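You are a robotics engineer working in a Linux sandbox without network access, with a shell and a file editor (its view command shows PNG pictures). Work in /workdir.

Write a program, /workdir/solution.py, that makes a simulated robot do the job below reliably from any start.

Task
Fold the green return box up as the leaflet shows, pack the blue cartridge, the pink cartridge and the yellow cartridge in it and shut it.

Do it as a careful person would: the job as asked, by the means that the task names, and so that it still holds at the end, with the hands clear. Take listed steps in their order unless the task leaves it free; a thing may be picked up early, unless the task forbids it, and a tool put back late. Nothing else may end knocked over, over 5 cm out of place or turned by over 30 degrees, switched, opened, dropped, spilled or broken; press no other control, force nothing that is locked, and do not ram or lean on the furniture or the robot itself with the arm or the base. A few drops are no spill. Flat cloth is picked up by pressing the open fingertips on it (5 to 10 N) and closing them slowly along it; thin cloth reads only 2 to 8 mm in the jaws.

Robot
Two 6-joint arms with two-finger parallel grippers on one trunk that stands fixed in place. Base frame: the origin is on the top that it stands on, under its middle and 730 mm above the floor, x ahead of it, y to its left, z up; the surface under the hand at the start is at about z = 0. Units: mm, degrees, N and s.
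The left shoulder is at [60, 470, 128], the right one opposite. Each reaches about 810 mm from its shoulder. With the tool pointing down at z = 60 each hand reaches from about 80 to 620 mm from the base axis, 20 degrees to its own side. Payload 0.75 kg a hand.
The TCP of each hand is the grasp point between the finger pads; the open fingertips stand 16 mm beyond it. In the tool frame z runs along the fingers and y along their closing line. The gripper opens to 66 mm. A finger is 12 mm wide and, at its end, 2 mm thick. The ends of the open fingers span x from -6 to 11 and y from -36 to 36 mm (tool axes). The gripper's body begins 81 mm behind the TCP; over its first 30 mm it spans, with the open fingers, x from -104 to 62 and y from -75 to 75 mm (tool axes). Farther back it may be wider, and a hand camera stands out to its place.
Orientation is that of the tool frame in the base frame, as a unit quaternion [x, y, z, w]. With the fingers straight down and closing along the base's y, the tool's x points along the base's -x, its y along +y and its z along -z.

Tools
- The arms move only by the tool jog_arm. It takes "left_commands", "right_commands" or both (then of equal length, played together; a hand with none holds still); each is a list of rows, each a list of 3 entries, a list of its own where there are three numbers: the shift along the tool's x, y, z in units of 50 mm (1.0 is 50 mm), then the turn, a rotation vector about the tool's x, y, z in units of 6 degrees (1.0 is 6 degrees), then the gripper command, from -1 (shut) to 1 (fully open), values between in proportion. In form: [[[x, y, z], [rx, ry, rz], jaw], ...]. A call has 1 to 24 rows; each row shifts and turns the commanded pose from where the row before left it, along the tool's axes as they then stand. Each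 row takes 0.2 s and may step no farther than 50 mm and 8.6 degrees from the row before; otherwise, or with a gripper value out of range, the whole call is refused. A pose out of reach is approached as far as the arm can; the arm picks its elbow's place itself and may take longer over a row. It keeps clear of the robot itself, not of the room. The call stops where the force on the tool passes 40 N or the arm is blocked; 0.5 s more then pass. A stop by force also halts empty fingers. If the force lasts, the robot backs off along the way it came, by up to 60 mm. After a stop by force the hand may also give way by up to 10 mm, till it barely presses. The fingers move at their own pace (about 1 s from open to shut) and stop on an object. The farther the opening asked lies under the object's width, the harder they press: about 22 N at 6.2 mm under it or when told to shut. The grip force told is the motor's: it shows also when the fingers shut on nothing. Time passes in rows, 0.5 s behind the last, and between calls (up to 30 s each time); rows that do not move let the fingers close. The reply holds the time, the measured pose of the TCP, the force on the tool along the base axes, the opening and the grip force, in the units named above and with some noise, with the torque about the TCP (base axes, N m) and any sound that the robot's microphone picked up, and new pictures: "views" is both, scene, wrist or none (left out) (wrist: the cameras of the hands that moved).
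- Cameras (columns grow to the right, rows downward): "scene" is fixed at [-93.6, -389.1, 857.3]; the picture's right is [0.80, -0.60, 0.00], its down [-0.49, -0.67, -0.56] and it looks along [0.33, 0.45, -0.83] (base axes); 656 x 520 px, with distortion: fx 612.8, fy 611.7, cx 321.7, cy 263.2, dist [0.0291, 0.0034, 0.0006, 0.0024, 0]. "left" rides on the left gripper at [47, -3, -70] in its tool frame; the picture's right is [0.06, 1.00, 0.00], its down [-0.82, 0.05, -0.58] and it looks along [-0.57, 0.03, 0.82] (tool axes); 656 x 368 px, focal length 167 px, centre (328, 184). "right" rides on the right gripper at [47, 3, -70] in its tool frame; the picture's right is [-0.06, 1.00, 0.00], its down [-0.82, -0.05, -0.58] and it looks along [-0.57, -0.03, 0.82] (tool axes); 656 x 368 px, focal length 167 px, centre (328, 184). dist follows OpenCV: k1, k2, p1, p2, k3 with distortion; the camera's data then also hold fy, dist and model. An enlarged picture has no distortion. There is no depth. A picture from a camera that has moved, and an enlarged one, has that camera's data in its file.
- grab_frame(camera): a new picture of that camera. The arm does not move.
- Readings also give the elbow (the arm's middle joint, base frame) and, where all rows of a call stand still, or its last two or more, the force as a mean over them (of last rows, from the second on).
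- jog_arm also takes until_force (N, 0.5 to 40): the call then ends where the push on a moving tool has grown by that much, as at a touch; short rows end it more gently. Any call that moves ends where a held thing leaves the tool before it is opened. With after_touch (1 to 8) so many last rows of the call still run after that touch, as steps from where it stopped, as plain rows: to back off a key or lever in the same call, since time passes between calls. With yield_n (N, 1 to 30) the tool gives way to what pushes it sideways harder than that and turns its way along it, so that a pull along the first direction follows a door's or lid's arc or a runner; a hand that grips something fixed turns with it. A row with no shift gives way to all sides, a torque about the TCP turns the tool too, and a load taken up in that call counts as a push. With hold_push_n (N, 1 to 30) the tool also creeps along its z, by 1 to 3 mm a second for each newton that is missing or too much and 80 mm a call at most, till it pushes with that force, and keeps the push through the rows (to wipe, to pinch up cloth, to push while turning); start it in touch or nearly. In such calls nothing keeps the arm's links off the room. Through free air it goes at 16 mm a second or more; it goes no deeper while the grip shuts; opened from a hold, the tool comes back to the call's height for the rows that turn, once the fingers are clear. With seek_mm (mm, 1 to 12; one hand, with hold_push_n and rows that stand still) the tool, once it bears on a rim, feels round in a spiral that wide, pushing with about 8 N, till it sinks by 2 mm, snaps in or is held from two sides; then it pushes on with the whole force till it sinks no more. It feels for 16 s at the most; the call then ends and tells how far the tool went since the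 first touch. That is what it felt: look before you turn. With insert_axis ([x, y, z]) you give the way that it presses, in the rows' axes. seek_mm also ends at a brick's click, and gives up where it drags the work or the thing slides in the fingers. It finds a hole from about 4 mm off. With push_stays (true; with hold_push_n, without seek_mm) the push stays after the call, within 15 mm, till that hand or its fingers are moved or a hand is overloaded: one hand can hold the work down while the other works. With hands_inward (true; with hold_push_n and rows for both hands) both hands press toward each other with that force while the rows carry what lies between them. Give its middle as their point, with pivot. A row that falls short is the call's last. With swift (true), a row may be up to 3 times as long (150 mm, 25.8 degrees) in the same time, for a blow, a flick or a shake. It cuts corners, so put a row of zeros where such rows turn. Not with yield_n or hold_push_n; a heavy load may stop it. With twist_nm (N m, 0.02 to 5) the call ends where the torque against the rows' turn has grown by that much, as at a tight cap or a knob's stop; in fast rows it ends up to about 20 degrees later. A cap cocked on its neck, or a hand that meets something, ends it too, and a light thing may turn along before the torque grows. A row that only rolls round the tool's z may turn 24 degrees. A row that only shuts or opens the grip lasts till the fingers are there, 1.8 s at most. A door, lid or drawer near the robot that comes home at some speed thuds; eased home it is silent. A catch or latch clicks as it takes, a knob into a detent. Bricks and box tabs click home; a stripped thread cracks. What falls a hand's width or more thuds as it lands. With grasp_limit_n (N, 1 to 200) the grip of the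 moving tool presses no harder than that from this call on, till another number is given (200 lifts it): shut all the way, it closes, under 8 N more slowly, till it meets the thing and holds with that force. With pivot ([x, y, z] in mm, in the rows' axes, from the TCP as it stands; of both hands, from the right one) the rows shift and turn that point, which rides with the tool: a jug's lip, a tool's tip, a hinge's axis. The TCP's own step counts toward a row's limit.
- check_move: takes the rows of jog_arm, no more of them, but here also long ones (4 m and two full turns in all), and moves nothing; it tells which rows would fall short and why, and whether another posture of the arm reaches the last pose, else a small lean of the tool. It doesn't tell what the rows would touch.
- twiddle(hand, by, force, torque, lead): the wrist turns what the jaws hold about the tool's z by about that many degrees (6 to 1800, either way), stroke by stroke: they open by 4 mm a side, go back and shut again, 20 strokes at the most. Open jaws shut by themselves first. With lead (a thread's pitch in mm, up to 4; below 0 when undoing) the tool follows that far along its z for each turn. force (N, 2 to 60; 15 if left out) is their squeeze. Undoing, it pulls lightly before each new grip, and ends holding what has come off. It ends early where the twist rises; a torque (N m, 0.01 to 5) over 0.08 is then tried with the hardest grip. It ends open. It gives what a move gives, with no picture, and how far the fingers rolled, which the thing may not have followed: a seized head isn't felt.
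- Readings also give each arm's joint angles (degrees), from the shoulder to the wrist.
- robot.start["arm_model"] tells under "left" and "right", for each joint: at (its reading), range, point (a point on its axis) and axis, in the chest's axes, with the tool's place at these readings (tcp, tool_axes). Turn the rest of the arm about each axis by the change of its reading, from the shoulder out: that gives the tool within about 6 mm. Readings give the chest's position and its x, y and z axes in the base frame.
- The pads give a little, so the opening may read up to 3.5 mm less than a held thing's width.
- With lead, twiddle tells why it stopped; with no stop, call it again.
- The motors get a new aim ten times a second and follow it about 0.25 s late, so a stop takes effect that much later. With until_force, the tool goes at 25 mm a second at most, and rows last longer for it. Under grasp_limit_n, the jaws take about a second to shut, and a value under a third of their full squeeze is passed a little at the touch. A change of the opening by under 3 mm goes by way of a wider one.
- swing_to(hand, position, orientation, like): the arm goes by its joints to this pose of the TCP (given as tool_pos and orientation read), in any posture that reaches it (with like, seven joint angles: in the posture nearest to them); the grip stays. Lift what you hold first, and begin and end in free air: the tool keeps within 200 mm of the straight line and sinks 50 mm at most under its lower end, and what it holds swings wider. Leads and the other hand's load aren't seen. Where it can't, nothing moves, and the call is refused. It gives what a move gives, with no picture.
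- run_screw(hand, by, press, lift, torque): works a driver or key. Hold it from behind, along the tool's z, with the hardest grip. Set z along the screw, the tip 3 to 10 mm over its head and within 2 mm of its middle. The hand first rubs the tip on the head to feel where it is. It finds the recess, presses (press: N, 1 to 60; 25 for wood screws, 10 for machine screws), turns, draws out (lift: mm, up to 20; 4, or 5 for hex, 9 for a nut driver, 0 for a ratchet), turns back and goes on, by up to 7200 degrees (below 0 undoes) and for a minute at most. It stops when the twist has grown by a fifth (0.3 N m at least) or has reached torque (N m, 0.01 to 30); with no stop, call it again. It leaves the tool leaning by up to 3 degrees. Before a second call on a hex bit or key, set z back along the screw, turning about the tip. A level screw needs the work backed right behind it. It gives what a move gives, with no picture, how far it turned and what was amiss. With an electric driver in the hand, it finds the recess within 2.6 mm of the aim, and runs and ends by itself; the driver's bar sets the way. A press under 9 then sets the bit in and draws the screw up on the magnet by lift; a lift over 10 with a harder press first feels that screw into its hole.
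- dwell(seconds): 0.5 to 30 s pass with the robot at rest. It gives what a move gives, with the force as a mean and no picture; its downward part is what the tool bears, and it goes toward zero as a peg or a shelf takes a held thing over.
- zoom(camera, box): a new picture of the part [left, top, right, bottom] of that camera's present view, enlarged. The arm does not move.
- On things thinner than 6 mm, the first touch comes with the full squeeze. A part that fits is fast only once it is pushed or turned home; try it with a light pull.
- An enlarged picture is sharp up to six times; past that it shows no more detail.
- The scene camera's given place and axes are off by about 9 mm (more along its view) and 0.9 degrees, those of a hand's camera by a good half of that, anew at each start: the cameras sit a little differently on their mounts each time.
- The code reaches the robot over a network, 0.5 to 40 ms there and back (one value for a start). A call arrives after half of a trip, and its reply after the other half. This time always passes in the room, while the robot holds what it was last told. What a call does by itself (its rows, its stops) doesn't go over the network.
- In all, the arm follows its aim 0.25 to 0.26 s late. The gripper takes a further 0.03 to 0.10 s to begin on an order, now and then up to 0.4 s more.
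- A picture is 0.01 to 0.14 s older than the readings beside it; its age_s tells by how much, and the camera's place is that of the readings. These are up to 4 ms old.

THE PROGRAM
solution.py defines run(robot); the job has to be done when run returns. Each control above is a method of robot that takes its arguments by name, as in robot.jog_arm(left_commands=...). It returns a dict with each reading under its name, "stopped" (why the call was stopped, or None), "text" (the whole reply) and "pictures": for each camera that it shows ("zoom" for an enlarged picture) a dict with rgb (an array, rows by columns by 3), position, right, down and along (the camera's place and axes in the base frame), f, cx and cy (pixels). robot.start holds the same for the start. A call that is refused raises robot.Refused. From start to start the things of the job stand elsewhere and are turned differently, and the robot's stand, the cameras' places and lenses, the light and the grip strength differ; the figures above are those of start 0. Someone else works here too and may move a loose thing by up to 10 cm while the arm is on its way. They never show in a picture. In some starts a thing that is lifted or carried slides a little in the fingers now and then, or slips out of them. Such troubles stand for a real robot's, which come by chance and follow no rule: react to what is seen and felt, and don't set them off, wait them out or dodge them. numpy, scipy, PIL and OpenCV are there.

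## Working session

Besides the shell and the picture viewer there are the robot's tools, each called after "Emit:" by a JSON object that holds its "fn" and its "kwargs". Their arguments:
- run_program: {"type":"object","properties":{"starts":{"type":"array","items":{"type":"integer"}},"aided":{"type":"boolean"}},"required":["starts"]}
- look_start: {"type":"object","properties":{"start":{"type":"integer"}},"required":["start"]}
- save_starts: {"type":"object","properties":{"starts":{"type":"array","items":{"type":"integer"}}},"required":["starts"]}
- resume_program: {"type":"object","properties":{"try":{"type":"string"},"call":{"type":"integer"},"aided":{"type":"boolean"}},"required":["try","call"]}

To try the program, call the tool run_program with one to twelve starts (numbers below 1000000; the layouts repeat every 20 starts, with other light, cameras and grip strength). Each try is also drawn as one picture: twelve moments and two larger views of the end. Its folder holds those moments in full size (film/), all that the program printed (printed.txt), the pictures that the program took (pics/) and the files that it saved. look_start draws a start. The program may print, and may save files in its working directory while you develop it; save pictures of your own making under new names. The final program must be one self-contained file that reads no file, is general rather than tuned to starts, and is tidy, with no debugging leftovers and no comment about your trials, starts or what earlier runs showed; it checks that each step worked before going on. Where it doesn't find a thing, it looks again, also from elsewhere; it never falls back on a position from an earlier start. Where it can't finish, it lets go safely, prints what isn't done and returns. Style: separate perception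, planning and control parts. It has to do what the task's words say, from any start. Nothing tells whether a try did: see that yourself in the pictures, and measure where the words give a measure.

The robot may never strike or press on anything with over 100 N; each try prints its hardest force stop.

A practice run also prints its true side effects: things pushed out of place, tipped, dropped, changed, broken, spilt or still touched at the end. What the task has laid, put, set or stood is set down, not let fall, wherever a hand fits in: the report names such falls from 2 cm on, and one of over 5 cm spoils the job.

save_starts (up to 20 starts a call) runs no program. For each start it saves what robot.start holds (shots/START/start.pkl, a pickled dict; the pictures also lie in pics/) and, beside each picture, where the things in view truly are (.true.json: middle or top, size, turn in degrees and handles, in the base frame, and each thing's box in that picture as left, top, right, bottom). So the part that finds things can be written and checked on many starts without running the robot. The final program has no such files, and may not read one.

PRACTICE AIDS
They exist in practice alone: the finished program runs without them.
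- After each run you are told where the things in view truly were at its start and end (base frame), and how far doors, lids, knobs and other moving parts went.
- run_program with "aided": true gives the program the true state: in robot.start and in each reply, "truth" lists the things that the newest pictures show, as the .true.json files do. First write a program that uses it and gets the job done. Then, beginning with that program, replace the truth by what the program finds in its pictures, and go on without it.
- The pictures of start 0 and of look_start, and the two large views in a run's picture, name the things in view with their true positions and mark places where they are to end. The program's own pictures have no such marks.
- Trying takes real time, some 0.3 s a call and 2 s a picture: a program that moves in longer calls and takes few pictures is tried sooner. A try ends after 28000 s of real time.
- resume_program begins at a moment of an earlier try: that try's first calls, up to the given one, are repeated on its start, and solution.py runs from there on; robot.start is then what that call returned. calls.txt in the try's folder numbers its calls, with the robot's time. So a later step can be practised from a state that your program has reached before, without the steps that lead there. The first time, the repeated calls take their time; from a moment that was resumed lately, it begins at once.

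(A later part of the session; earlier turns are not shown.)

```bash
cd /workdir; cat src/6skills.py
```

```text
class Skills:
    """Single things that the hands do, each with a look before it. Poses are given in the box's frame."""

    def __init__(self, robot):
        self.robot = robot
        self.room = Room()
        self.hands = Hands(robot)
        self.eyes = Eyes(robot, self.hands.arms, self.room)
        self.roles = {}
        self.wished = self.stage = None
        self.unsure = {}

    @property
    def box(self):
        return self.room.box

    # ---- getting about

    def go(self, arm, *poses, **how):
        self.hands.move({arm: [self.box.pose @ M for M in poses]}, **how)

    def travel(self, arm, goal, opening=None):
        """Through free air to these joint angles."""
        if goal is None:
            raise Trouble(f'the {arm.hand} arm cannot reach there')
        arm.opening = arm.opening if opening is None else opening
        obstacles = np.r_[self.room.everything(), self.hands.other(arm).spheres()]
        self.hands.swing(arm, plan_route(arm, goal, max(arm.opening, arm.width), obstacles))

    def go_home(self, *arms):
        for arm in arms:
            if not arm.at_home():
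                self.travel(arm, arm.home)

    def make_way(self, arm, poses, opening):
        """Send the other arm home if it idles near these poses (base frame)."""
        other = self.hands.other(arm)
        wanted = np.concatenate([hand_spheres(M, opening) for M in [between(arm.goal, poses[0], 0.5), *poses]])
        if not other.push.any() and gap(wanted, other.spheres()) < 25:
            self.go_home(other)

    def approach(self, stroke, holding=None, ready=False):
        """Bring the hand to the stroke's first pose and look at the box from there; the arm and its flip.
        The other hand is to make the stroke `holding`, or is `ready` for its own, or else makes way."""
        arm = self.roles[stroke.role]
        other = self.hands.other(arm)
        options = {flip: [self.box.pose @ M for M in stroke.poses(flip)] for flip in stroke.flips}
        others = other.spheres() if holding is None else \
            hand_spheres(self.box.pose @ holding.poses(holding.flips[0])[1], holding.opening)
        flip = choose_grip(arm, options, stroke.opening, self.room, others)
        if not ready:
            self.make_way(arm, options[flip], stroke.opening)
        self.travel(arm, arm.chain.posture(options[flip][0]), stroke.opening)
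        before = self.box.pose
        self.look()
        distance, angle = apart(before, self.box.pose)
        if distance > 25 or angle > 8:
            raise Trouble('the box has moved')
        self.go(arm, stroke.poses(flip)[0])
        return arm, flip

    # ---- looking

    def expect(self, name, angle, low, high):
        """Note where a crease should now stand, and between which angles the next look is to search for it."""
        self.room.box = self.box.folded({name: angle})
        self.unsure[name] = (low, high)

    def expect_lid(self, back, lid, flap):
        self.expect('back', back, 0, 95)
        self.expect('lid', lid, -15, 100)
        self.expect('flap', flap, min(flap, 68) - 6, flap + 12)

    def look(self):
        views = self.eyes.look([arm for arm in self.hands.arms if not arm.at_home()], self.unsure)
        self.unsure = {}
        return views

    def look_from(self, arm, target, view):
        """Point the hand's camera at a target (base frame); whether it can be done."""
        M = viewpoint(arm, target, view, self.room.everything())
        if M is not None:
            self.make_way(arm, [M], 66)
            self.travel(arm, arm.chain.posture(M), 66)
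        return M is not None

    def inspect(self, role, point):
        """Look at the box from above this point of it."""
        self.look_from(self.roles[role], apply(self.box.pose, point), (10, 0, 0, 330 if self.unsure else 230))
        return self.look()

    def search(self):
        """Views of the top from the scene's camera and then from all over it."""
        self.go_home(*self.hands.arms)
        yield self.eyes.view()
        for x, y in product((300, 120, 450), (0, -250, 250)):
            arm = min(self.hands.arms, key=lambda arm: abs(arm.chain.shoulder[1] - y))
            if self.look_from(arm, np.array([x, y, 0.0]), (15, 0, 0, 330)):
                yield self.eyes.view(arm)

    def calibrate(self, views, least):
        """Picture the flat blank from many sides, till each arm has `least` good pictures, to learn their errors."""
        self.go_home(*self.hands.arms)
        self.eyes.begin_batch()
        if not self.eyes.shoot():
            self.room.box = find_blank([self.eyes.view()]) or self.box
        counts = []
        for arm in self.hands.arms:
            counts.append(sum(self.look_from(arm, apply(self.box.pose, (0, 20 + view[4], 0)), view) and
                              self.eyes.shoot(arm) for view in views))
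            self.go_home(arm)
        self.eyes.shoot()
        if not self.eyes.end_batch() or min(counts) < least:
            raise Trouble('the pictures of the blank do not agree')

    # ---- placing the box

    def set_stage(self, wished, strokes):
        """Bring the box to where the strokes have room, as near the place wished as may be."""
        askew = wrap(yaw_of(self.box.pose) - yaw_of(wished))
        self.wished = wished
        goal = choose_stage(wished @ turn(UP, askew if abs(askew) < 6 else 0), strokes, self.roles, self.room)
        self.stage, slide = goal, self.tow if self.box['front'] > 80 else self.drag
        for _ in range(5):
            before = self.box.pose
            if not slide(goal):
                return
            if slide == self.tow and np.all(np.less(apart(before, self.box.pose), (4, 2))):
                break
        if np.any(np.greater(apart(self.box.pose, goal), (40, 10))) and \
                room_at(self.box.pose, strokes, self.roles, self.room) < -10:
            raise Trouble('the box does not follow the hands')
        self.stage = self.box.pose

    def make_room(self, *strokes):
        """See to it that the box stands where the strokes can be made and that no cartridge is in their way."""
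        distance, angle = apart(self.box.pose, self.stage)
        if distance > 45 or angle > 10 or room_at(self.box.pose, strokes, self.roles, self.room) < 8:
            self.set_stage(self.wished, strokes)
        self.clear_away(np.concatenate([stroke_spheres(self.box.pose, stroke) for stroke in strokes]))

    def clear_way(self, places):
        self.clear_away(np.concatenate([self.box.moved(place).spheres() for place in places]))

    def tow(self, goal):
        """Take the box by its front wall toward the goal; whether that was needed."""
        places = slide_path(self.room, goal)
        if np.all(np.less(apart(self.box.pose, places[-1]), (10, 4))):
            return False
        self.clear_way(places)
        stroke = max((tow_stroke(role, places) for role in self.roles),
                     key=lambda stroke: room_at(self.box.pose, [stroke], self.roles, self.room, 12))
        arm, flip = self.approach(stroke)
        _, grip, *way, above = stroke.poses(flip)
        self.go(arm, grip, step=10, free=True)
        self.hands.settle(arm, 1.5)
        self.hands.grip(arm, 0)
        self.go(arm, *way, step=12, angle=3)
        self.hands.settle(arm, 2)
        self.hands.grip(arm, stroke.opening)
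        self.go(arm, above)
        self.room.box = self.box.moved(places[-1])
        self.look()
        return True

    def drag(self, goal):
        """Fingertips press on the card and take the box toward the goal; whether that was needed and could be done."""
        places, strokes = plan_drag(self.room, self.roles, goal)
        if not places:
            return False
        self.clear_way(places)
        arms = [self.hold(stroke, 11, ready=False) for stroke in strokes]
        ways = {arm: [shift(z=apply(arm.goal, TIP)[2] - CARD) @ places[0] @ M for M in stroke.poses(1)[2:]]
                for arm, stroke in zip(arms, strokes)}
        self.room.box = self.box.moved(places[-1])
        pulls = {arm: arm.push + 5 * unit(apply(way[-1], TIP) - apply(way[-2], TIP)) for arm, way in ways.items()}
        self.hands.move(ways, step=10, angle=3, push=pulls)
        log('drag', places[-1][:2, 3], yaw_of(places[-1]), *[arm.miss for arm in arms], truth_now())  # DEV
        for arm in arms:
            self.hands.move({arm: [shift(z=2) @ arm.actual]}, rows=3, push={arm: np.zeros(3)})
            self.hands.rise(arm, 100)
        self.look()
        return True

    # ---- cartridges

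    def find(self, colour):
        self.room.cartridges.pop(colour, None)
        for view in self.search():
            if self.eyes.find_cartridge(colour, [view], 7):
                return
        raise Trouble(f'the {colour} cartridge is not to be seen')

    def clear_away(self, zone):
        for colour in COLOURS:
            if colour in self.room.cartridges and not self.room.packed(colour) and \
                    gap(self.room.cartridges[colour].spheres(), zone) < 14:
                self.carry(colour, parking_places(self.room, colour, zone))

    def plan_carry(self, colour, places, tilt):
        """An arm, its grip, and its poses over and at the first of the places that it can serve."""
        lying, furniture = self.room.cartridges[colour].pose, self.room.furniture()

        def best(arm, options, opening):
            options = {key: poses for key, poses in options.items() if clearance(arm, poses, opening, furniture)[0] > 8}
            return choose_grip(arm, options, opening, self.room, self.hands.other(arm).spheres()) if options else None

        for pitches, role in product(((0,), (20, -20), (35, -35)), ('front', 'rear')):
            arm = self.roles[role]
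            key = best(arm, {key: setting_down(lying, grasping(*key)) for key in product((1, -1), pitches)}, 60)
            for place in places if key else ():
                ends = {way: setting_down(place @ turn(UP, 90 - 90 * way), grasping(*key), tilt * way) for way in (1, -1)}
                way = np.linalg.norm(place[:3, 3] - arm.chain.shoulder) < 720 and best(arm, ends, 45)
                if way:
                    return arm, grasping(*key), ends[way]
        raise Trouble(f'the {colour} cartridge is out of reach')

    def still_there(self, arm, colour, place, tolerance):
        """Whether the hand's camera sees the cartridge at this place, within so many mm and degrees."""
        if not self.eyes.find_cartridge(colour, [self.eyes.view(arm)], 4):
            del self.room.cartridges[colour]
            return False
        return max(apart(self.room.cartridges[colour].lying_like(place), place)) < tolerance

    def reach_for(self, arm, colour, grip):
        """Bring the open jaws round a cartridge, unless it turns out to lie elsewhere; whether that was done."""
        lying = self.room.cartridges[colour].pose
        self.travel(arm, arm.chain.posture(setting_down(lying, grip)[0]), 60)
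        if not self.still_there(arm, colour, lying, 22):
            return False
        cartridge = self.room.cartridges[colour]
        lying = cartridge.lying_like(lying)
        self.hands.move({arm: [lying @ grip @ shift(z=-back) for back in (85, 36)]}, step=12, free=True)
        self.hands.settle(arm, 1.5)
        if not self.still_there(arm, colour, lying, 8):
            self.hands.rise(arm, 80)
            return False
        self.room.cartridges[colour] = cartridge
        self.hands.move({arm: [lying @ grip]}, step=8)
        return True

    def carry(self, colour, places, tilt=0.0):
        """Pick a cartridge up and set it down at one of the places (base frame)."""
        for _ in range(4):
            if colour not in self.room.cartridges:
                self.find(colour)
            arm, grip, (above, down) = self.plan_carry(colour, places, tilt)
            self.make_way(arm, [*setting_down(self.room.cartridges[colour].pose, grip), above, down], 60)
            if self.reach_for(arm, colour, grip):
                break
        else:
            raise Trouble(f'the {colour} cartridge is not where it was seen')
        cartridge = self.room.cartridges[colour]
        self.hands.grip(arm, 0)
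        if abs(arm.width + 2 - cartridge.size[1]) > 6:
            raise Trouble(f'the {colour} cartridge is not in the jaws')
        arm.load = self.room.cartridges.pop(colour)
        self.hands.rise(arm, 45)
        self.travel(arm, arm.chain.posture(above))
        self.hands.settle(arm, 1.5)
        self.hands.move({arm: [down @ shift(z=-22)]}, step=10, free=True)
        self.hands.settle(arm)
        self.hands.move({arm: [down]}, step=4, push={arm: -3 * UP})
        if arm.width < cartridge.size[1] - 8:
            raise Trouble(f'the {colour} cartridge has slipped out')
        self.hands.grip(arm, cartridge.size[1] + 5)
        arm.load = None
        self.hands.move({arm: [down @ shift(z=-15), above]}, step=10, push={arm: np.zeros(3)})
        placed_at = down @ inverse(grip)
        self.room.cartridges[colour] = cartridge._replace(pose=planar(*placed_at[:2, 3], yaw_of(placed_at)))
        if not self.eyes.find_cartridge(colour, [self.eyes.view(arm)], 7):
            self.find(colour)

    # ---- creases

    def hold(self, stroke, force=20, ready=True):
        """Press the box down, as a rule while the other hand is `ready` to work on it; the arm."""
        arm, flip = self.approach(stroke, ready=ready)
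        bearing = stroke.poses(flip)[1]
        self.go(arm, shift(z=16) @ bearing, step=12, free=True)
        self.go(arm, shift(z=5) @ bearing, step=3, free=True)
        self.hands.settle(arm, 1.5)
        if not self.hands.press(arm, force):
            raise Trouble('the holding hand has missed the box')
        return arm

    def start_crease(self, name):
        for _ in range(4):
            if self.box[name] < 10:
                self.pry(name)
        if self.box[name] < 10:
            raise Trouble(f'the {name} has not come up')

    def pry(self, name):
        """Squeeze a flat panel between its crease and its edge, and so bend it up."""
        stroke = pry_stroke(name)
        self.make_room(stroke)
        arm, flip = self.approach(stroke)

        def jaws(height, angle):
            return prying(name, flip, pry_spot(name) + UP * height, angle, stroke.opening)

        self.go(arm, jaws(22, -6), step=12, free=True)
        self.go(arm, jaws(arm.ground + 11, -6), step=3, free=True)
        self.hands.settle(arm)
        self.go(arm, jaws(arm.ground - 1 + stroke.opening * sind(6), -6), step=2, rows=3, push={arm: -7 * UP})
        self.hands.press(arm, 8, 6)
        table = arm.tip_heights()[::flip][1]
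        self.go(arm, jaws(table + 2.8, 0), rows=4, push={arm: -23 * UP})
        card, angle = arm.tip_heights()[::flip][0], 0.0
        for _ in range(4):
            slit = arm.tip_heights()[::flip][1] - table - 0.3
            if abs(slit) < 0.25:
                break
            angle -= 0.9 * np.degrees(slit / stroke.opening)
            self.go(arm, jaws(card, angle), rows=2)
        self.expect(name, 0, 0, 30)
        self.hands.grip(arm, PANELS[name].width - 6)
        width = arm.width
        spot = apply(inverse(self.box.pose) @ arm.goal, (2.5, -flip * width / 2, 16))
        self.go(arm, *(prying(name, flip, spot, a, width) for a in np.linspace(angle, 40, 14)))
        caught = arm.squeeze > 2
        log('pry', name, flip, 'table', table, 'card', card, 'angle', angle, 'width', width, arm.width, arm.squeeze)  # DEV
        self.hands.wait(3)
        self.hands.grip(arm, min(66, stroke.opening + 4))
        self.hands.move({arm: [shift(z=3) @ arm.goal]}, rows=2, push={arm: np.zeros(3)})
        self.go(arm, prying(name, flip, spot + 70 * UP, 10, width))
        arm.ground = (arm.ground + min(table, card - 2.5)) / 2
        self.expect(name, 18 if caught else 0, 0, 30)
        self.look()

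    def fold(self, name, aim):
        """Push a panel over to this angle and keep it there till the crease has set."""
        first = min(self.box[name], 90) if self.box[name] > 30 else 17
        stroke, holding = fold_stroke(name, first), fold_holder(name)
        self.make_room(stroke, holding)
        arm, flip = self.approach(stroke, holding)
        holder = self.hold(holding)

        def finger(angle, out=0, up=0):
            return folding(name, flip, first, angle, out, up)

        self.go(arm, finger(first, 13, 10), free=True)
        self.go(arm, finger(first, 13), step=4, free=True)
        self.hands.settle(arm)
        trim = arm.trim
        self.expect(name, 0.56 * aim + 4, 0, 0.56 * aim + 13)
        self.go(arm, finger(first, 4), *map(finger, np.linspace(first, aim, int((aim - first) / 6) + 2)))
        self.hands.settle(arm)
        log('fold', name, aim, arm.miss, truth_now())  # DEV
        self.hands.wait(8)
        arm.trim = trim
        self.go(arm, *map(finger, np.linspace(aim, aim / 2, 8)[1:]), finger(aim / 2, 8), finger(aim / 2, 8, 60))
        for ear in carried_by(name)[1:]:
            self.expect(ear, -28, *EAR_BENT_BACK)
        self.look()
        self.hands.rise(holder, 100)

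    def turn_ear(self, name, aim):
        """Pinch an ear, roll it in to this angle and keep it there till the crease has set."""
        side = PANELS[name].parent
        stroke, holding = ear_stroke(name, min(self.box[side], 88), self.box[name]), ear_holder(name)
        self.make_room(stroke, holding)
        if self.box[name] < 0:
            self.expect(name, self.box[name], *EAR_BENT_BACK)
        arm, flip = self.approach(stroke, holding)
        holder = self.hold(holding)

        def pinch(angle, height=44):
            return ear_pinch(name, flip, min(self.box[side], 88), angle, height)

        first = self.box[name]
        self.go(arm, pinch(first, 75), pinch(first), step=10, free=True)
        self.hands.settle(arm)
        self.hands.grip(arm, 0, limit=8)
        angle = first
        if arm.width > 1:
            angle = 92
            self.expect(name, first, -45, 110)
            self.go(arm, *map(pinch, np.linspace(first, aim, 24)[1:]), angle=8)
            log('ear', name, aim, arm.width, arm.miss, truth_now())  # DEV
            if arm.width > 1:
                self.expect(name, 0.4 * aim + 28, 0.4 * aim + 22, 0.4 * aim + 34)
            self.hands.wait(7)
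            self.go(arm, *map(pinch, np.linspace(aim, angle, 9)[1:]), angle=8)
        else:
            log('ear missed', name, first, truth_now())  # DEV
            self.expect(name, -28, -48, 110)
        self.hands.grip(arm, 22)
        self.go(arm, pinch(angle, 115))
        self.look()
        self.hands.rise(holder, 100)

    def brake(self, arm, flip):
        """Scoop the inner wall up, pinch it over its crease, and bend the wall's top."""
        inner = self.box['inner']
        entry, into = brake_entry(inner), forward(45)[0]
        self.go(arm, scooping(flip, entry + (0, -25, 8), 45, 40), free=True)
        self.go(arm, scooping(flip, entry - 18 * Y, 45, 40), step=4, free=True)
        self.hands.settle(arm)
        self.go(arm, scooping(flip, entry, 45, 40), *(scooping(flip, front_edge(wall, inner + 12) - 12 * into, 45, 40)
                                                      for wall in np.linspace(0, 24, 5)), step=6)
        self.go(arm, scooping(flip, on_front(27, WALL + 0.3, 1.5), 45, 40), step=6)
        arm.opening = 0
        self.go(arm, scooping(flip, on_front(27, WALL + 0.3, 1.5), 45, 3), rows=5)
        self.hands.grip(arm, 0)
        self.expect('front', 14, 0, 40)
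        self.expect('top', 56, 0, 80)
        self.expect('inner', 15, 15, 15)
        self.go(arm, *(braking(flip, *stop) for stop in steps([(27, 45), (18, 60), (12, 80), (8, 100), (8, 112)], 4)))
        log('brake', arm.width, arm.miss, truth_now())  # DEV
        self.hands.wait(8)
        self.go(arm, *(braking(flip, *stop) for stop in steps([(8, 112), (15, 90)], 4)))
        self.hands.grip(arm, 24)
        self.go(arm, shift(z=80) @ braking(flip, 15, 90))
        self.look()

    def cup(self, arm, flip, pin):
        """Raise the front wall, turn the inner wall over the ears and squeeze the two together."""
        arm.opening = 44
        self.go(arm, *CUP.poses(flip)[:2], free=True)
        self.go(arm, scooping(flip, (0, -160, 14), 56, 44), step=4, free=True)
        self.hands.settle(arm)
        for name, angle, low, high in (('front', 86, 0, 100), ('top', 76, 20, 100), ('inner', 103, 0, 120)):
            self.expect(name, angle, low, high)
        for point, tilt, arm.opening in (((0, -135, 14), 56, 44), ((0, -112, 17), 56, 44), (on_front(40, 50, 1.5), 56, 44),
                                         (on_front(60, 48, 1.5), 46, 48), (on_front(75, 46, 1.5), 36, 52),
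                                         (on_front(92, 44, 1.5), 22, 55)):
            self.go(arm, scooping(flip, point, tilt, arm.opening), step=4, angle=3)
        log('raised', arm.miss, truth_now())  # DEV
        M, arm.opening = cupping(flip, 105, 35, 42)
        self.go(arm, M, step=4, rows=3)
        self.hands.rise(pin, 40)
        self.hands.move({pin: [shift(*self.box.pose[:3, :3] @ (0, 70, 60)) @ pin.goal]})
        for angle, height in ((120, 30), (135, 26), (150, 22), (160, 19)):
            M, arm.opening = cupping(flip, angle, height)
            self.go(arm, M, step=4, rows=3)
        log('cupped', arm.width, arm.miss, truth_now())  # DEV
        self.go(arm, scooping(flip, (0, -63, 8), 0, 28), step=3)
        self.squeeze(arm, flip)
        self.unsure = {}

    def squeeze(self, arm, flip):
        """Squeeze the inner wall against the front wall, and draw it down till its tabs stand in their slots."""
        trim = arm.trim
        self.hands.settle(arm)
        arm.opening = 0
        self.go(arm, scooping(flip, (0, -63, 10), 0, 14), rows=4)
        self.hands.grip(arm, 0)
        log('squeezed', arm.width, arm.miss, truth_now())  # DEV
        for opening in (30, 42, 42, 50):
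            if arm.width > 13:
                self.hands.wait(8)
                log(' waited', arm.width, arm.miss, truth_now())  # DEV
            if arm.width > 13:
                self.go(arm, *(scooping(flip, (0, -63, 10), tilt, 20) for tilt in (-10, 8, -10, 0)), angle=3)
                log(' rocked', arm.width, arm.miss, truth_now())  # DEV
            if arm.width > 13:
                self.hands.grip(arm, opening)
                self.hands.wait(3)
                self.hands.grip(arm, 0)
                log(' again', arm.width, arm.miss, truth_now())  # DEV
        arm.trim, thickness = trim, arm.width
        if thickness < 13:
            self.go(arm, scooping(flip, (0, -63, 8), 0, 8), rows=4, push={arm: -12 * UP})
            log(' drawn', arm.width, arm.miss, truth_now())  # DEV
            self.hands.grip(arm, 14)
            log(' loosed', arm.width, arm.miss, truth_now())  # DEV
            self.go(arm, scooping(flip, (0, -65, 14), 0, 14), rows=3, push={arm: np.zeros(3)})
        self.hands.grip(arm, 28 if thickness < 13 else 60)
        self.hands.rise(arm, 110)
        if thickness > 13:
            raise Trouble('the inner wall has not gone down')

    def lock(self, x):
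        """Press on the front wall's top, so that the tabs snap into the floor."""
        arm, flip = self.approach(LOCK)
        self.go(arm, shift(x, 0, 11) @ LOCK.poses(flip)[1], step=8, free=True)
        self.hands.settle(arm)
        for force in (12, 20, 28):
            self.hands.press(arm, force)
        log('lock', arm.tip_heights(), self.hands.clicks, truth_now())  # DEV
        self.hands.rise(arm, 110)

    def lift_lid(self):
        """Lift the lid by its flap, so that it stays clear of the top."""
        stroke = lift_stroke(self.box['flap'])
        self.make_room(stroke, RIM_PIN)
        arm, flip = self.approach(stroke, RIM_PIN)
        holder, flap = self.hold(RIM_PIN, 15), self.box['flap']
        self.go(arm, flap_pinch(flip, flap, 0), step=8, free=True)
        self.hands.settle(arm)
        self.hands.grip(arm, 0, limit=12)
        self.expect('back', 20, 0, 45)
        self.go(arm, *(flap_pinch(flip, flap, back) for back in np.linspace(0, 52, 5)[1:]), step=6)
        log('lifted', arm.width, arm.miss, truth_now())  # DEV
        self.hands.wait(4)
        self.go(arm, *(flap_pinch(flip, flap, back) for back in np.linspace(52, 31, 4)[1:]))
        self.hands.grip(arm, 26)
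        self.go(arm, flap_pinch(flip, flap, 31, 90))
        self.expect('lid', -2, -15, 15)
        self.expect('flap', flap - 5, flap - 14, flap + 4)
        self.look()
        self.hands.rise(holder, 120)

    def push_lid(self, lid):
        """From behind, push the back wall upright and the lid to this angle; the arm, its flip, and the holder."""
        now = self.box['back'], self.box['lid']
        self.make_room(push_stroke(*now), RIM_PIN)
        arm, flip = self.approach(push_stroke(*now), RIM_PIN)
        holder = self.hold(RIM_PIN, 15)
        below = now[0] - 5, now[1]
        self.go(arm, lid_pushing(flip, *below, 32), lid_pushing(flip, *below, 14), step=8, free=True)
        stops = [stop for stop in ((25, 2), (40, 8), (60, 15), (90, 18)) if sum(now) + 5 < sum(stop) < 90 + lid]
        self.expect_lid(45, 5, self.box['flap'])
        self.go(arm, lid_pushing(flip, *below), lid_pushing(flip, *now), step=8)
        log(' under', arm.miss, forces(), truth_now())  # DEV
        if SNAP: snap(self)  # DEV
        self.go(arm, *(lid_pushing(flip, *stop) for stop in steps([now, *stops, (90, lid)], 5)), step=8)
        log('pushed', arm.miss, truth_now())  # DEV
        return arm, flip, holder

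    def tuck(self, arm, flip, guide):
        """Lower the lid while the guiding fingertip leads the flap in behind the front wall."""
        way = np.sign((inverse(self.box.pose) @ guide.goal)[1, 1])
        self.hands.move({guide: [shift(z=2) @ guide.goal]}, rows=2, push={guide: np.zeros(3)})
        self.hands.move({guide: [guide.goal @ shift(z=-60)]})
        self.go(arm, lid_pushing(flip, 90, 56), step=4, push={arm: -4 * UP})
        log('lowered', arm.miss, forces(), truth_now())  # DEV
        if arm.miss[2] < -9:
            raise Trouble('the lid does not come down')
        flap = min(self.box['flap'], 68)
        self.go(guide, tucking(way, 54, flap, 25, 16), tucking(way, 54, flap, 8, 16))
        self.go(guide, *(tucking(way, 54, angle, 0, below) for angle, below in
                         np.linspace((flap, 16), (tucked_flap(54), 9), 6)), step=6)
        log('swept', guide.miss, arm.miss, forces(), truth_now())  # DEV
        self.go(guide, tucking(way, 54, tucked_flap(54)), step=4)
        log('risen', guide.miss, arm.miss, forces(), truth_now())  # DEV
        if SNAP: snap(self)  # DEV
        for lids in np.linspace(56, 77, 7)[1:].reshape(3, 2):
            self.hands.move({guide: [self.box.pose @ tucking(way, lid, tucked_flap(lid)) for lid in lids],
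                             arm: [self.box.pose @ lid_pushing(flip, 90, lid) for lid in lids]}, step=6)
            log('tuck', lids, guide.miss, arm.miss, forces(), truth_now())  # DEV
            if arm.miss[2] < -9: snap(self)  # DEV
        if arm.miss[2] < -11:
            self.go(arm, lid_pushing(flip, 90, 56), lid_pushing(flip, 90, 40), step=8)
            raise Trouble('the flap has not gone in')
        self.expect_lid(88, 92, 86)
        self.hands.move({guide: [shift(*self.box.pose[:3, :3] @ way) @ guide.goal for way in ((0, -25, 8), (0, -60, 30))]})
        self.go(arm, *(lid_pushing(flip, 90, lid) for lid in np.linspace(77, 90, 8)), step=8)
        self.hands.press(arm, 8, 8)
        log('shut', arm.tip_heights(), truth_now())  # DEV
        self.hands.wait(8)
        self.hands.rise(arm, 190)

    # ---- after a mishap

    def let_go(self):
        """Set down what is held, open the jaws and draw back."""
        for arm in self.hands.arms:
            if arm.at_home():
                continue
            with suppress(Trouble):
                if arm.load and arm.width > 8:
                    self.hands.move({arm: [shift(z=min(0, 12 - apply(arm.actual, TIP)[2])) @ arm.actual]}, step=5)
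            opening, arm.load = arm.width + 10 if arm.load else 14 + 2.5 * arm.width, None
            with suppress(Trouble):
                self.hands.grip(arm, min(66, opening))
                self.hands.move({arm: [shift(z=3) @ arm.actual]}, rows=2, push={arm: np.zeros(3)})
                self.hands.move({arm: [shift(z=10) @ arm.goal @ shift(z=-back) for back in (10, 60)]}, step=10)
        for arm in self.hands.arms * 2:
            with suppress(Trouble):
                self.go_home(arm)
```

```bash
cd /workdir; cat lg; ./lg 079_start61 | cut -c1-260 | tail -90
```

```text
#!/bin/bash
# ./lg RUNDIRGLOB [grep -v pattern]
cat runs/$1/log.txt | sed 's/  */ /g; s/\[ /[/g; s/the force on the tool passed its limit at//; s/(the readings are from after the stop); the commanded pose is now the measured one//' | cut -c1-260
#59 cart yellow 0.8 [195. -110.] 16.0 d [10.7 0.5] 0.2
#64 cart yellow 0.7 [195. -109.] 16.0 d [10.5 0.9] 0.3
#81 cart yellow 0.9 [421. -177.] 16.0 d [10.5 1.1] 0.1
#84 look2 573/140 d[6.1 0.3 0.7] 
#94 look3 671/185 d[5.8 0.5 0.7] 
#101 drag [230. 55.] 0.0 [-1.2 2.5 0.8] [-1.2 0.1 -0.3] T[237 55 3] 
#110 look3 635/225 d[6.4 1.2 0.2] 
#114 look2 608/98 d[5.2 -0.0 0.2] 
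#124 drag [230. 55.] 3.2 [1.6 1. -0.2] T[225 53 2] 
#129 look2 610/81 d[5.1 0.9 0.2] 
#183 calib True s523 l263 l309 l309 l205 l316 l351 l306 l325 l215 r306 r296 r353 r335 r380 r342 r285 r304 s525 [0.4 0.5 0.6 0.5 0.4 0.6 0.5 0.5 0.4 0.5 0.4 0.4 0.4 0.5 0.5 0.4 0.5 0.4 0.5 0.5 0.6 0.4 0.5 0.4 0.4 0.6 0.6 0.5 0.5 0.4] [5.4 -7.6 -8.9 -0.2 -0.6 -0
#183 CK1 lay the blank ready clock 323 real 353 T[224 53 2] 
#186 look2 682/74 d[6.4 1.1 0.3] 
#203 pry right side 1 table 2.5 card 5.0 angle -1.8 width 56.6 55.0 12.3
#209 look2 564/60 d[6.3 0.6 0.3] RS19/19
#212 look2 562/74 d[6.7 1.0 0.3] 
#226 pry left side -1 table 1.9 card 4.6 angle -2.0 width 56.8 54.6 12.6
#232 look2 490/80 d[6.8 1.0 0.8] LS19/19
#235 look2 627/77 d[6.2 0.7 0.8] 
#240 look3 737/93 d[6.5 1.1 0.8] 
#258 fold right side 151 [-5.2 -1.1 -0.1] T[225 54 3] RS148 RBE-30 RFE-30 LS19
#263 look3 632/186 d[6.4 1.8 0.3] RS93/92 RBE-32/-33 RFE-24/-33
#271 look2 556/131 d[6.6 1.2 0.4] 
#276 look3 708/137 d[6.9 1.3 0.3] 
#296 fold left side 151 [1.3 4.2 -1.4] T[224 56 3] RS92 RBE-33 RFE-33 LS149 LBE-35 LFE-35
#301 look3 569/236 d[6.6 1.3 0.3] LS93/94 LBE-38/-38 LFE-36/-38
#303 CK2 fold the side walls up clock 504 real 538 T[225 57 2] RS92 RBE-33 RFE-33 LS94 LBE-38 LFE-38
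#307 look2 737/208 d[6.1 1.1 0.2] RBE-33/-33
#312 look3 873/218 d[6.1 1.0 0.2] 
#329 ear right back ear 166 2.7 [0.8 -4.2 -1.5] T[225 58 2] RS85 RBE159 RFE-33 LS94 LBE-38 LFE-38
#336 look3 656/245 d[5.9 1.8 0.4] RBE92/92
#342 look3 829/268 d[5.6 1.0 0.4] LBE-38/-38
#347 look3 832/281 d[5.5 0.8 0.4] 
#362 ear left back ear 166 3.0 [-6. -3.3 -1.6] T[226 59 2] RS88 RBE92 RFE-33 LBE159 LFE-38
#369 look3 600/252 d[6.4 1.5 0.5] LBE96/94
#375 look3 923/262 d[6.6 1.6 0.5] RFE-34/-33
#380 look3 1021/170 d[6.6 1.1 0.5] 
#394 ear right front ear 145 2.3 [-1.2 2.7 -1.4] T[226 58 2] RS88 RBE92 RFE147 LBE94 LFE-38
#401 look3 617/184 d[6.3 0.8 0.4] RFE88/87
#407 look3 559/93 d[6.8 0.1 0.4] LFE-38/-38
#413 look3 580/97 d[6.7 0.2 0.4] 
#421 ear left front ear 145 2.7 [-0.8 4.2 -0.1] T[227 57 2 TILT1] RS88 RBE92 RFE87 LBE94 LFE145
#428 look3 639/198 d[6.4 0.0 0.6] LFE86/86
#430 CK3 turn the ears in clock 700 real 765 T[227 57 2] RS88 RBE92 RFE87 LBE94 LFE86
#434 look3 692/98 d[6.5 0.5 0.7] 
#449 pry inner -1 table 1.5 card 3.9 angle -1.7 width 53.8 53.0 12.1
#456 look3 677/81 d[6.6 0.9 0.3] IW15/16
#460 look3 901/158 d[6.9 1.1 0.3] 
#465 look3 882/161 d[7.1 1.5 0.3] 
#481 brake 2.2 [-4.4 0.4 -5.3] T[227 62 1] FW11 WT94 IW10 RBE92 RFE87 LS88 LBE93 LFE86
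#488 look3 580/152 d[6.4 0.2 0.7] FW15/14 WT56/55 IW11/14
#497 raised [-3.9 3.1 2. ] T[227 62 1] FW88 WT70 IW22 RBE92 LS88 LBE93
#503 ! stopped in row 3 (right hand): the held thing left the tool; the commanded pose is now the measured one []
#506 ! stopped in row 3 (right hand): the held thing left the tool; the commanded pose is now the measured one []
#507 cupped 23.6 [-1.8 -1.9 -12.5] T[226 65 1] WT97 IW56 RBE92 LBE93
#514 squeezed 25.3 [0.7 -1. 1.2] T[226 57 1] WT44 IW116 RBE92 LBE93
#515 waited 23.7 [0.3 0.4 0.2] T[226 56 1] WT38 IW123 RBE92 LBE93
#516 rocked 23.2 [-0.2 -0.2 1.7] T[227 60 1 TILT1] WT37 IW124 RBE92 LBE93
#519 again 22.3 [-0.2 -0.1 1.4] T[227 61 1 TILT7] WT30 IW132 BW-3 RBE92 LBE93
#520 waited 22.0 [-0.3 -0.1 1.6] T[227 62 1 TILT7] WT30 IW132 BW-3 RBE92 LBE93
#521 rocked 21.7 [-0.6 0.2 1.1] T[227 61 1 TILT7] WT30 IW132 RBE92 LBE93
#524 again 22.0 [-0.7 -0.3 0.9] T[227 62 1 TILT7] WT30 IW132 BW-4 RBE92 LBE93
#525 waited 21.9 [-0.5 0.4 1.4] T[227 61 1 TILT7] WT30 IW132 BW-4 RBE92 LBE93
#526 rocked 21.9 [-0.4 0.2 1.5] T[227 61 1 TILT7] WT30 IW132 RBE92 LBE93
#529 again 22.0 [-0.2 -0.4 1.4] T[227 62 1 TILT7] WT30 IW132 BW-3 RBE92 LBE93
#530 waited 21.8 [0.1 0.3 1.9] T[226 61 1 TILT7] WT30 IW132 BW-3 RBE92 LBE93
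#531 rocked 21.7 [0.2 0.1 1.4] T[226 61 1 TILT7] WT30 IW132 RBE92 LBE93
#534 again 22.1 [-0.8 -0.1 1.2] T[227 62 1 TILT7] WT30 IW132 BW-3 RBE92 LBE92
#537 TROUBLE the inner wall has not gone down squeeze:1967<cup:1934<roll_front:2164<attempt:2091
#548 look2 556/380 d[5.7 -1.7 0.6] FW52/52 WT75/46 IW43/74
#553 look3 847/359 d[6.1 0.5 0.6] WT73/46 IW43/74
#558 look3 708/281 d[6.6 0.9 0.5] WT71/46 IW43/74
#579 raised [-2.8 1.9 -1.7] T[226 75 1] WT52 IW66 RBE92 LBE92
#587 cupped 36.7 [-3.9 -15.6 -25.4] T[225 90 0] FW84 WT-3 IW129 RBE93 LBE92
#593 squeezed 8.3 [-1.3 -1.2 -0. ] T[224 80 1 TILT2] WT58 IW121 RBE93 LBE92
#594 drawn 8.2 [-1.4 -0.2 1.7] T[224 76 1 TILT1] WT59 IW121 RBE93 LBE92
#595 loosed 14.5 [-1.5 2.7 4.2] T[224 69 1] WT54 IW119 RBE93 LBE92
#596 ! stopped in row 3 (right hand): the held thing left the tool; the commanded pose is now the measured one []
#600 CK4 roll the front wall over the ears clock 994 real 1103 T[225 59 1 TILT18] WT46 IW111 RBE93 LBE92
#606 look3 36/979 NOFIT d[-20.5 73.8 -43.1] WT76/59 IW103/120
#606 TROUBLE the box does not show as expected look:857<look:1569<approach:1549<lock:1971<lock_front:2173
#620 look2 197/626 NOFIT d[1.5 -29.9 -1.1] FW84/51 WT76/26 IW103/80
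#620 TROUBLE the box does not show as expected look:857<look:1569<inspect:1584<attempt:2090
#628 look2 121/669 NOFIT d[-0.4 -27.3 -0.1] FW84/51 WT76/26 IW103/80
#628 TROUBLE the box does not show as expected look:857<look:1569<inspect:1584<attempt:2090
#636 look2 129/676 NOFIT d[0.2 -27.9 0.0] FW84/51 WT76/26 IW103/80
#636 TROUBLE the box does not show as expected look:857<look:1569<inspect:1584<attempt:2090
#644 look2 119/699 NOFIT d[-0.4 -26.8 -0.2] FW84/51 WT76/26 IW103/80
#644 TROUBLE the box does not show as expected look:857<look:1569<inspect:1584<attempt:2090
#648 STOPPED lock the front wall the box does not show as expected
```

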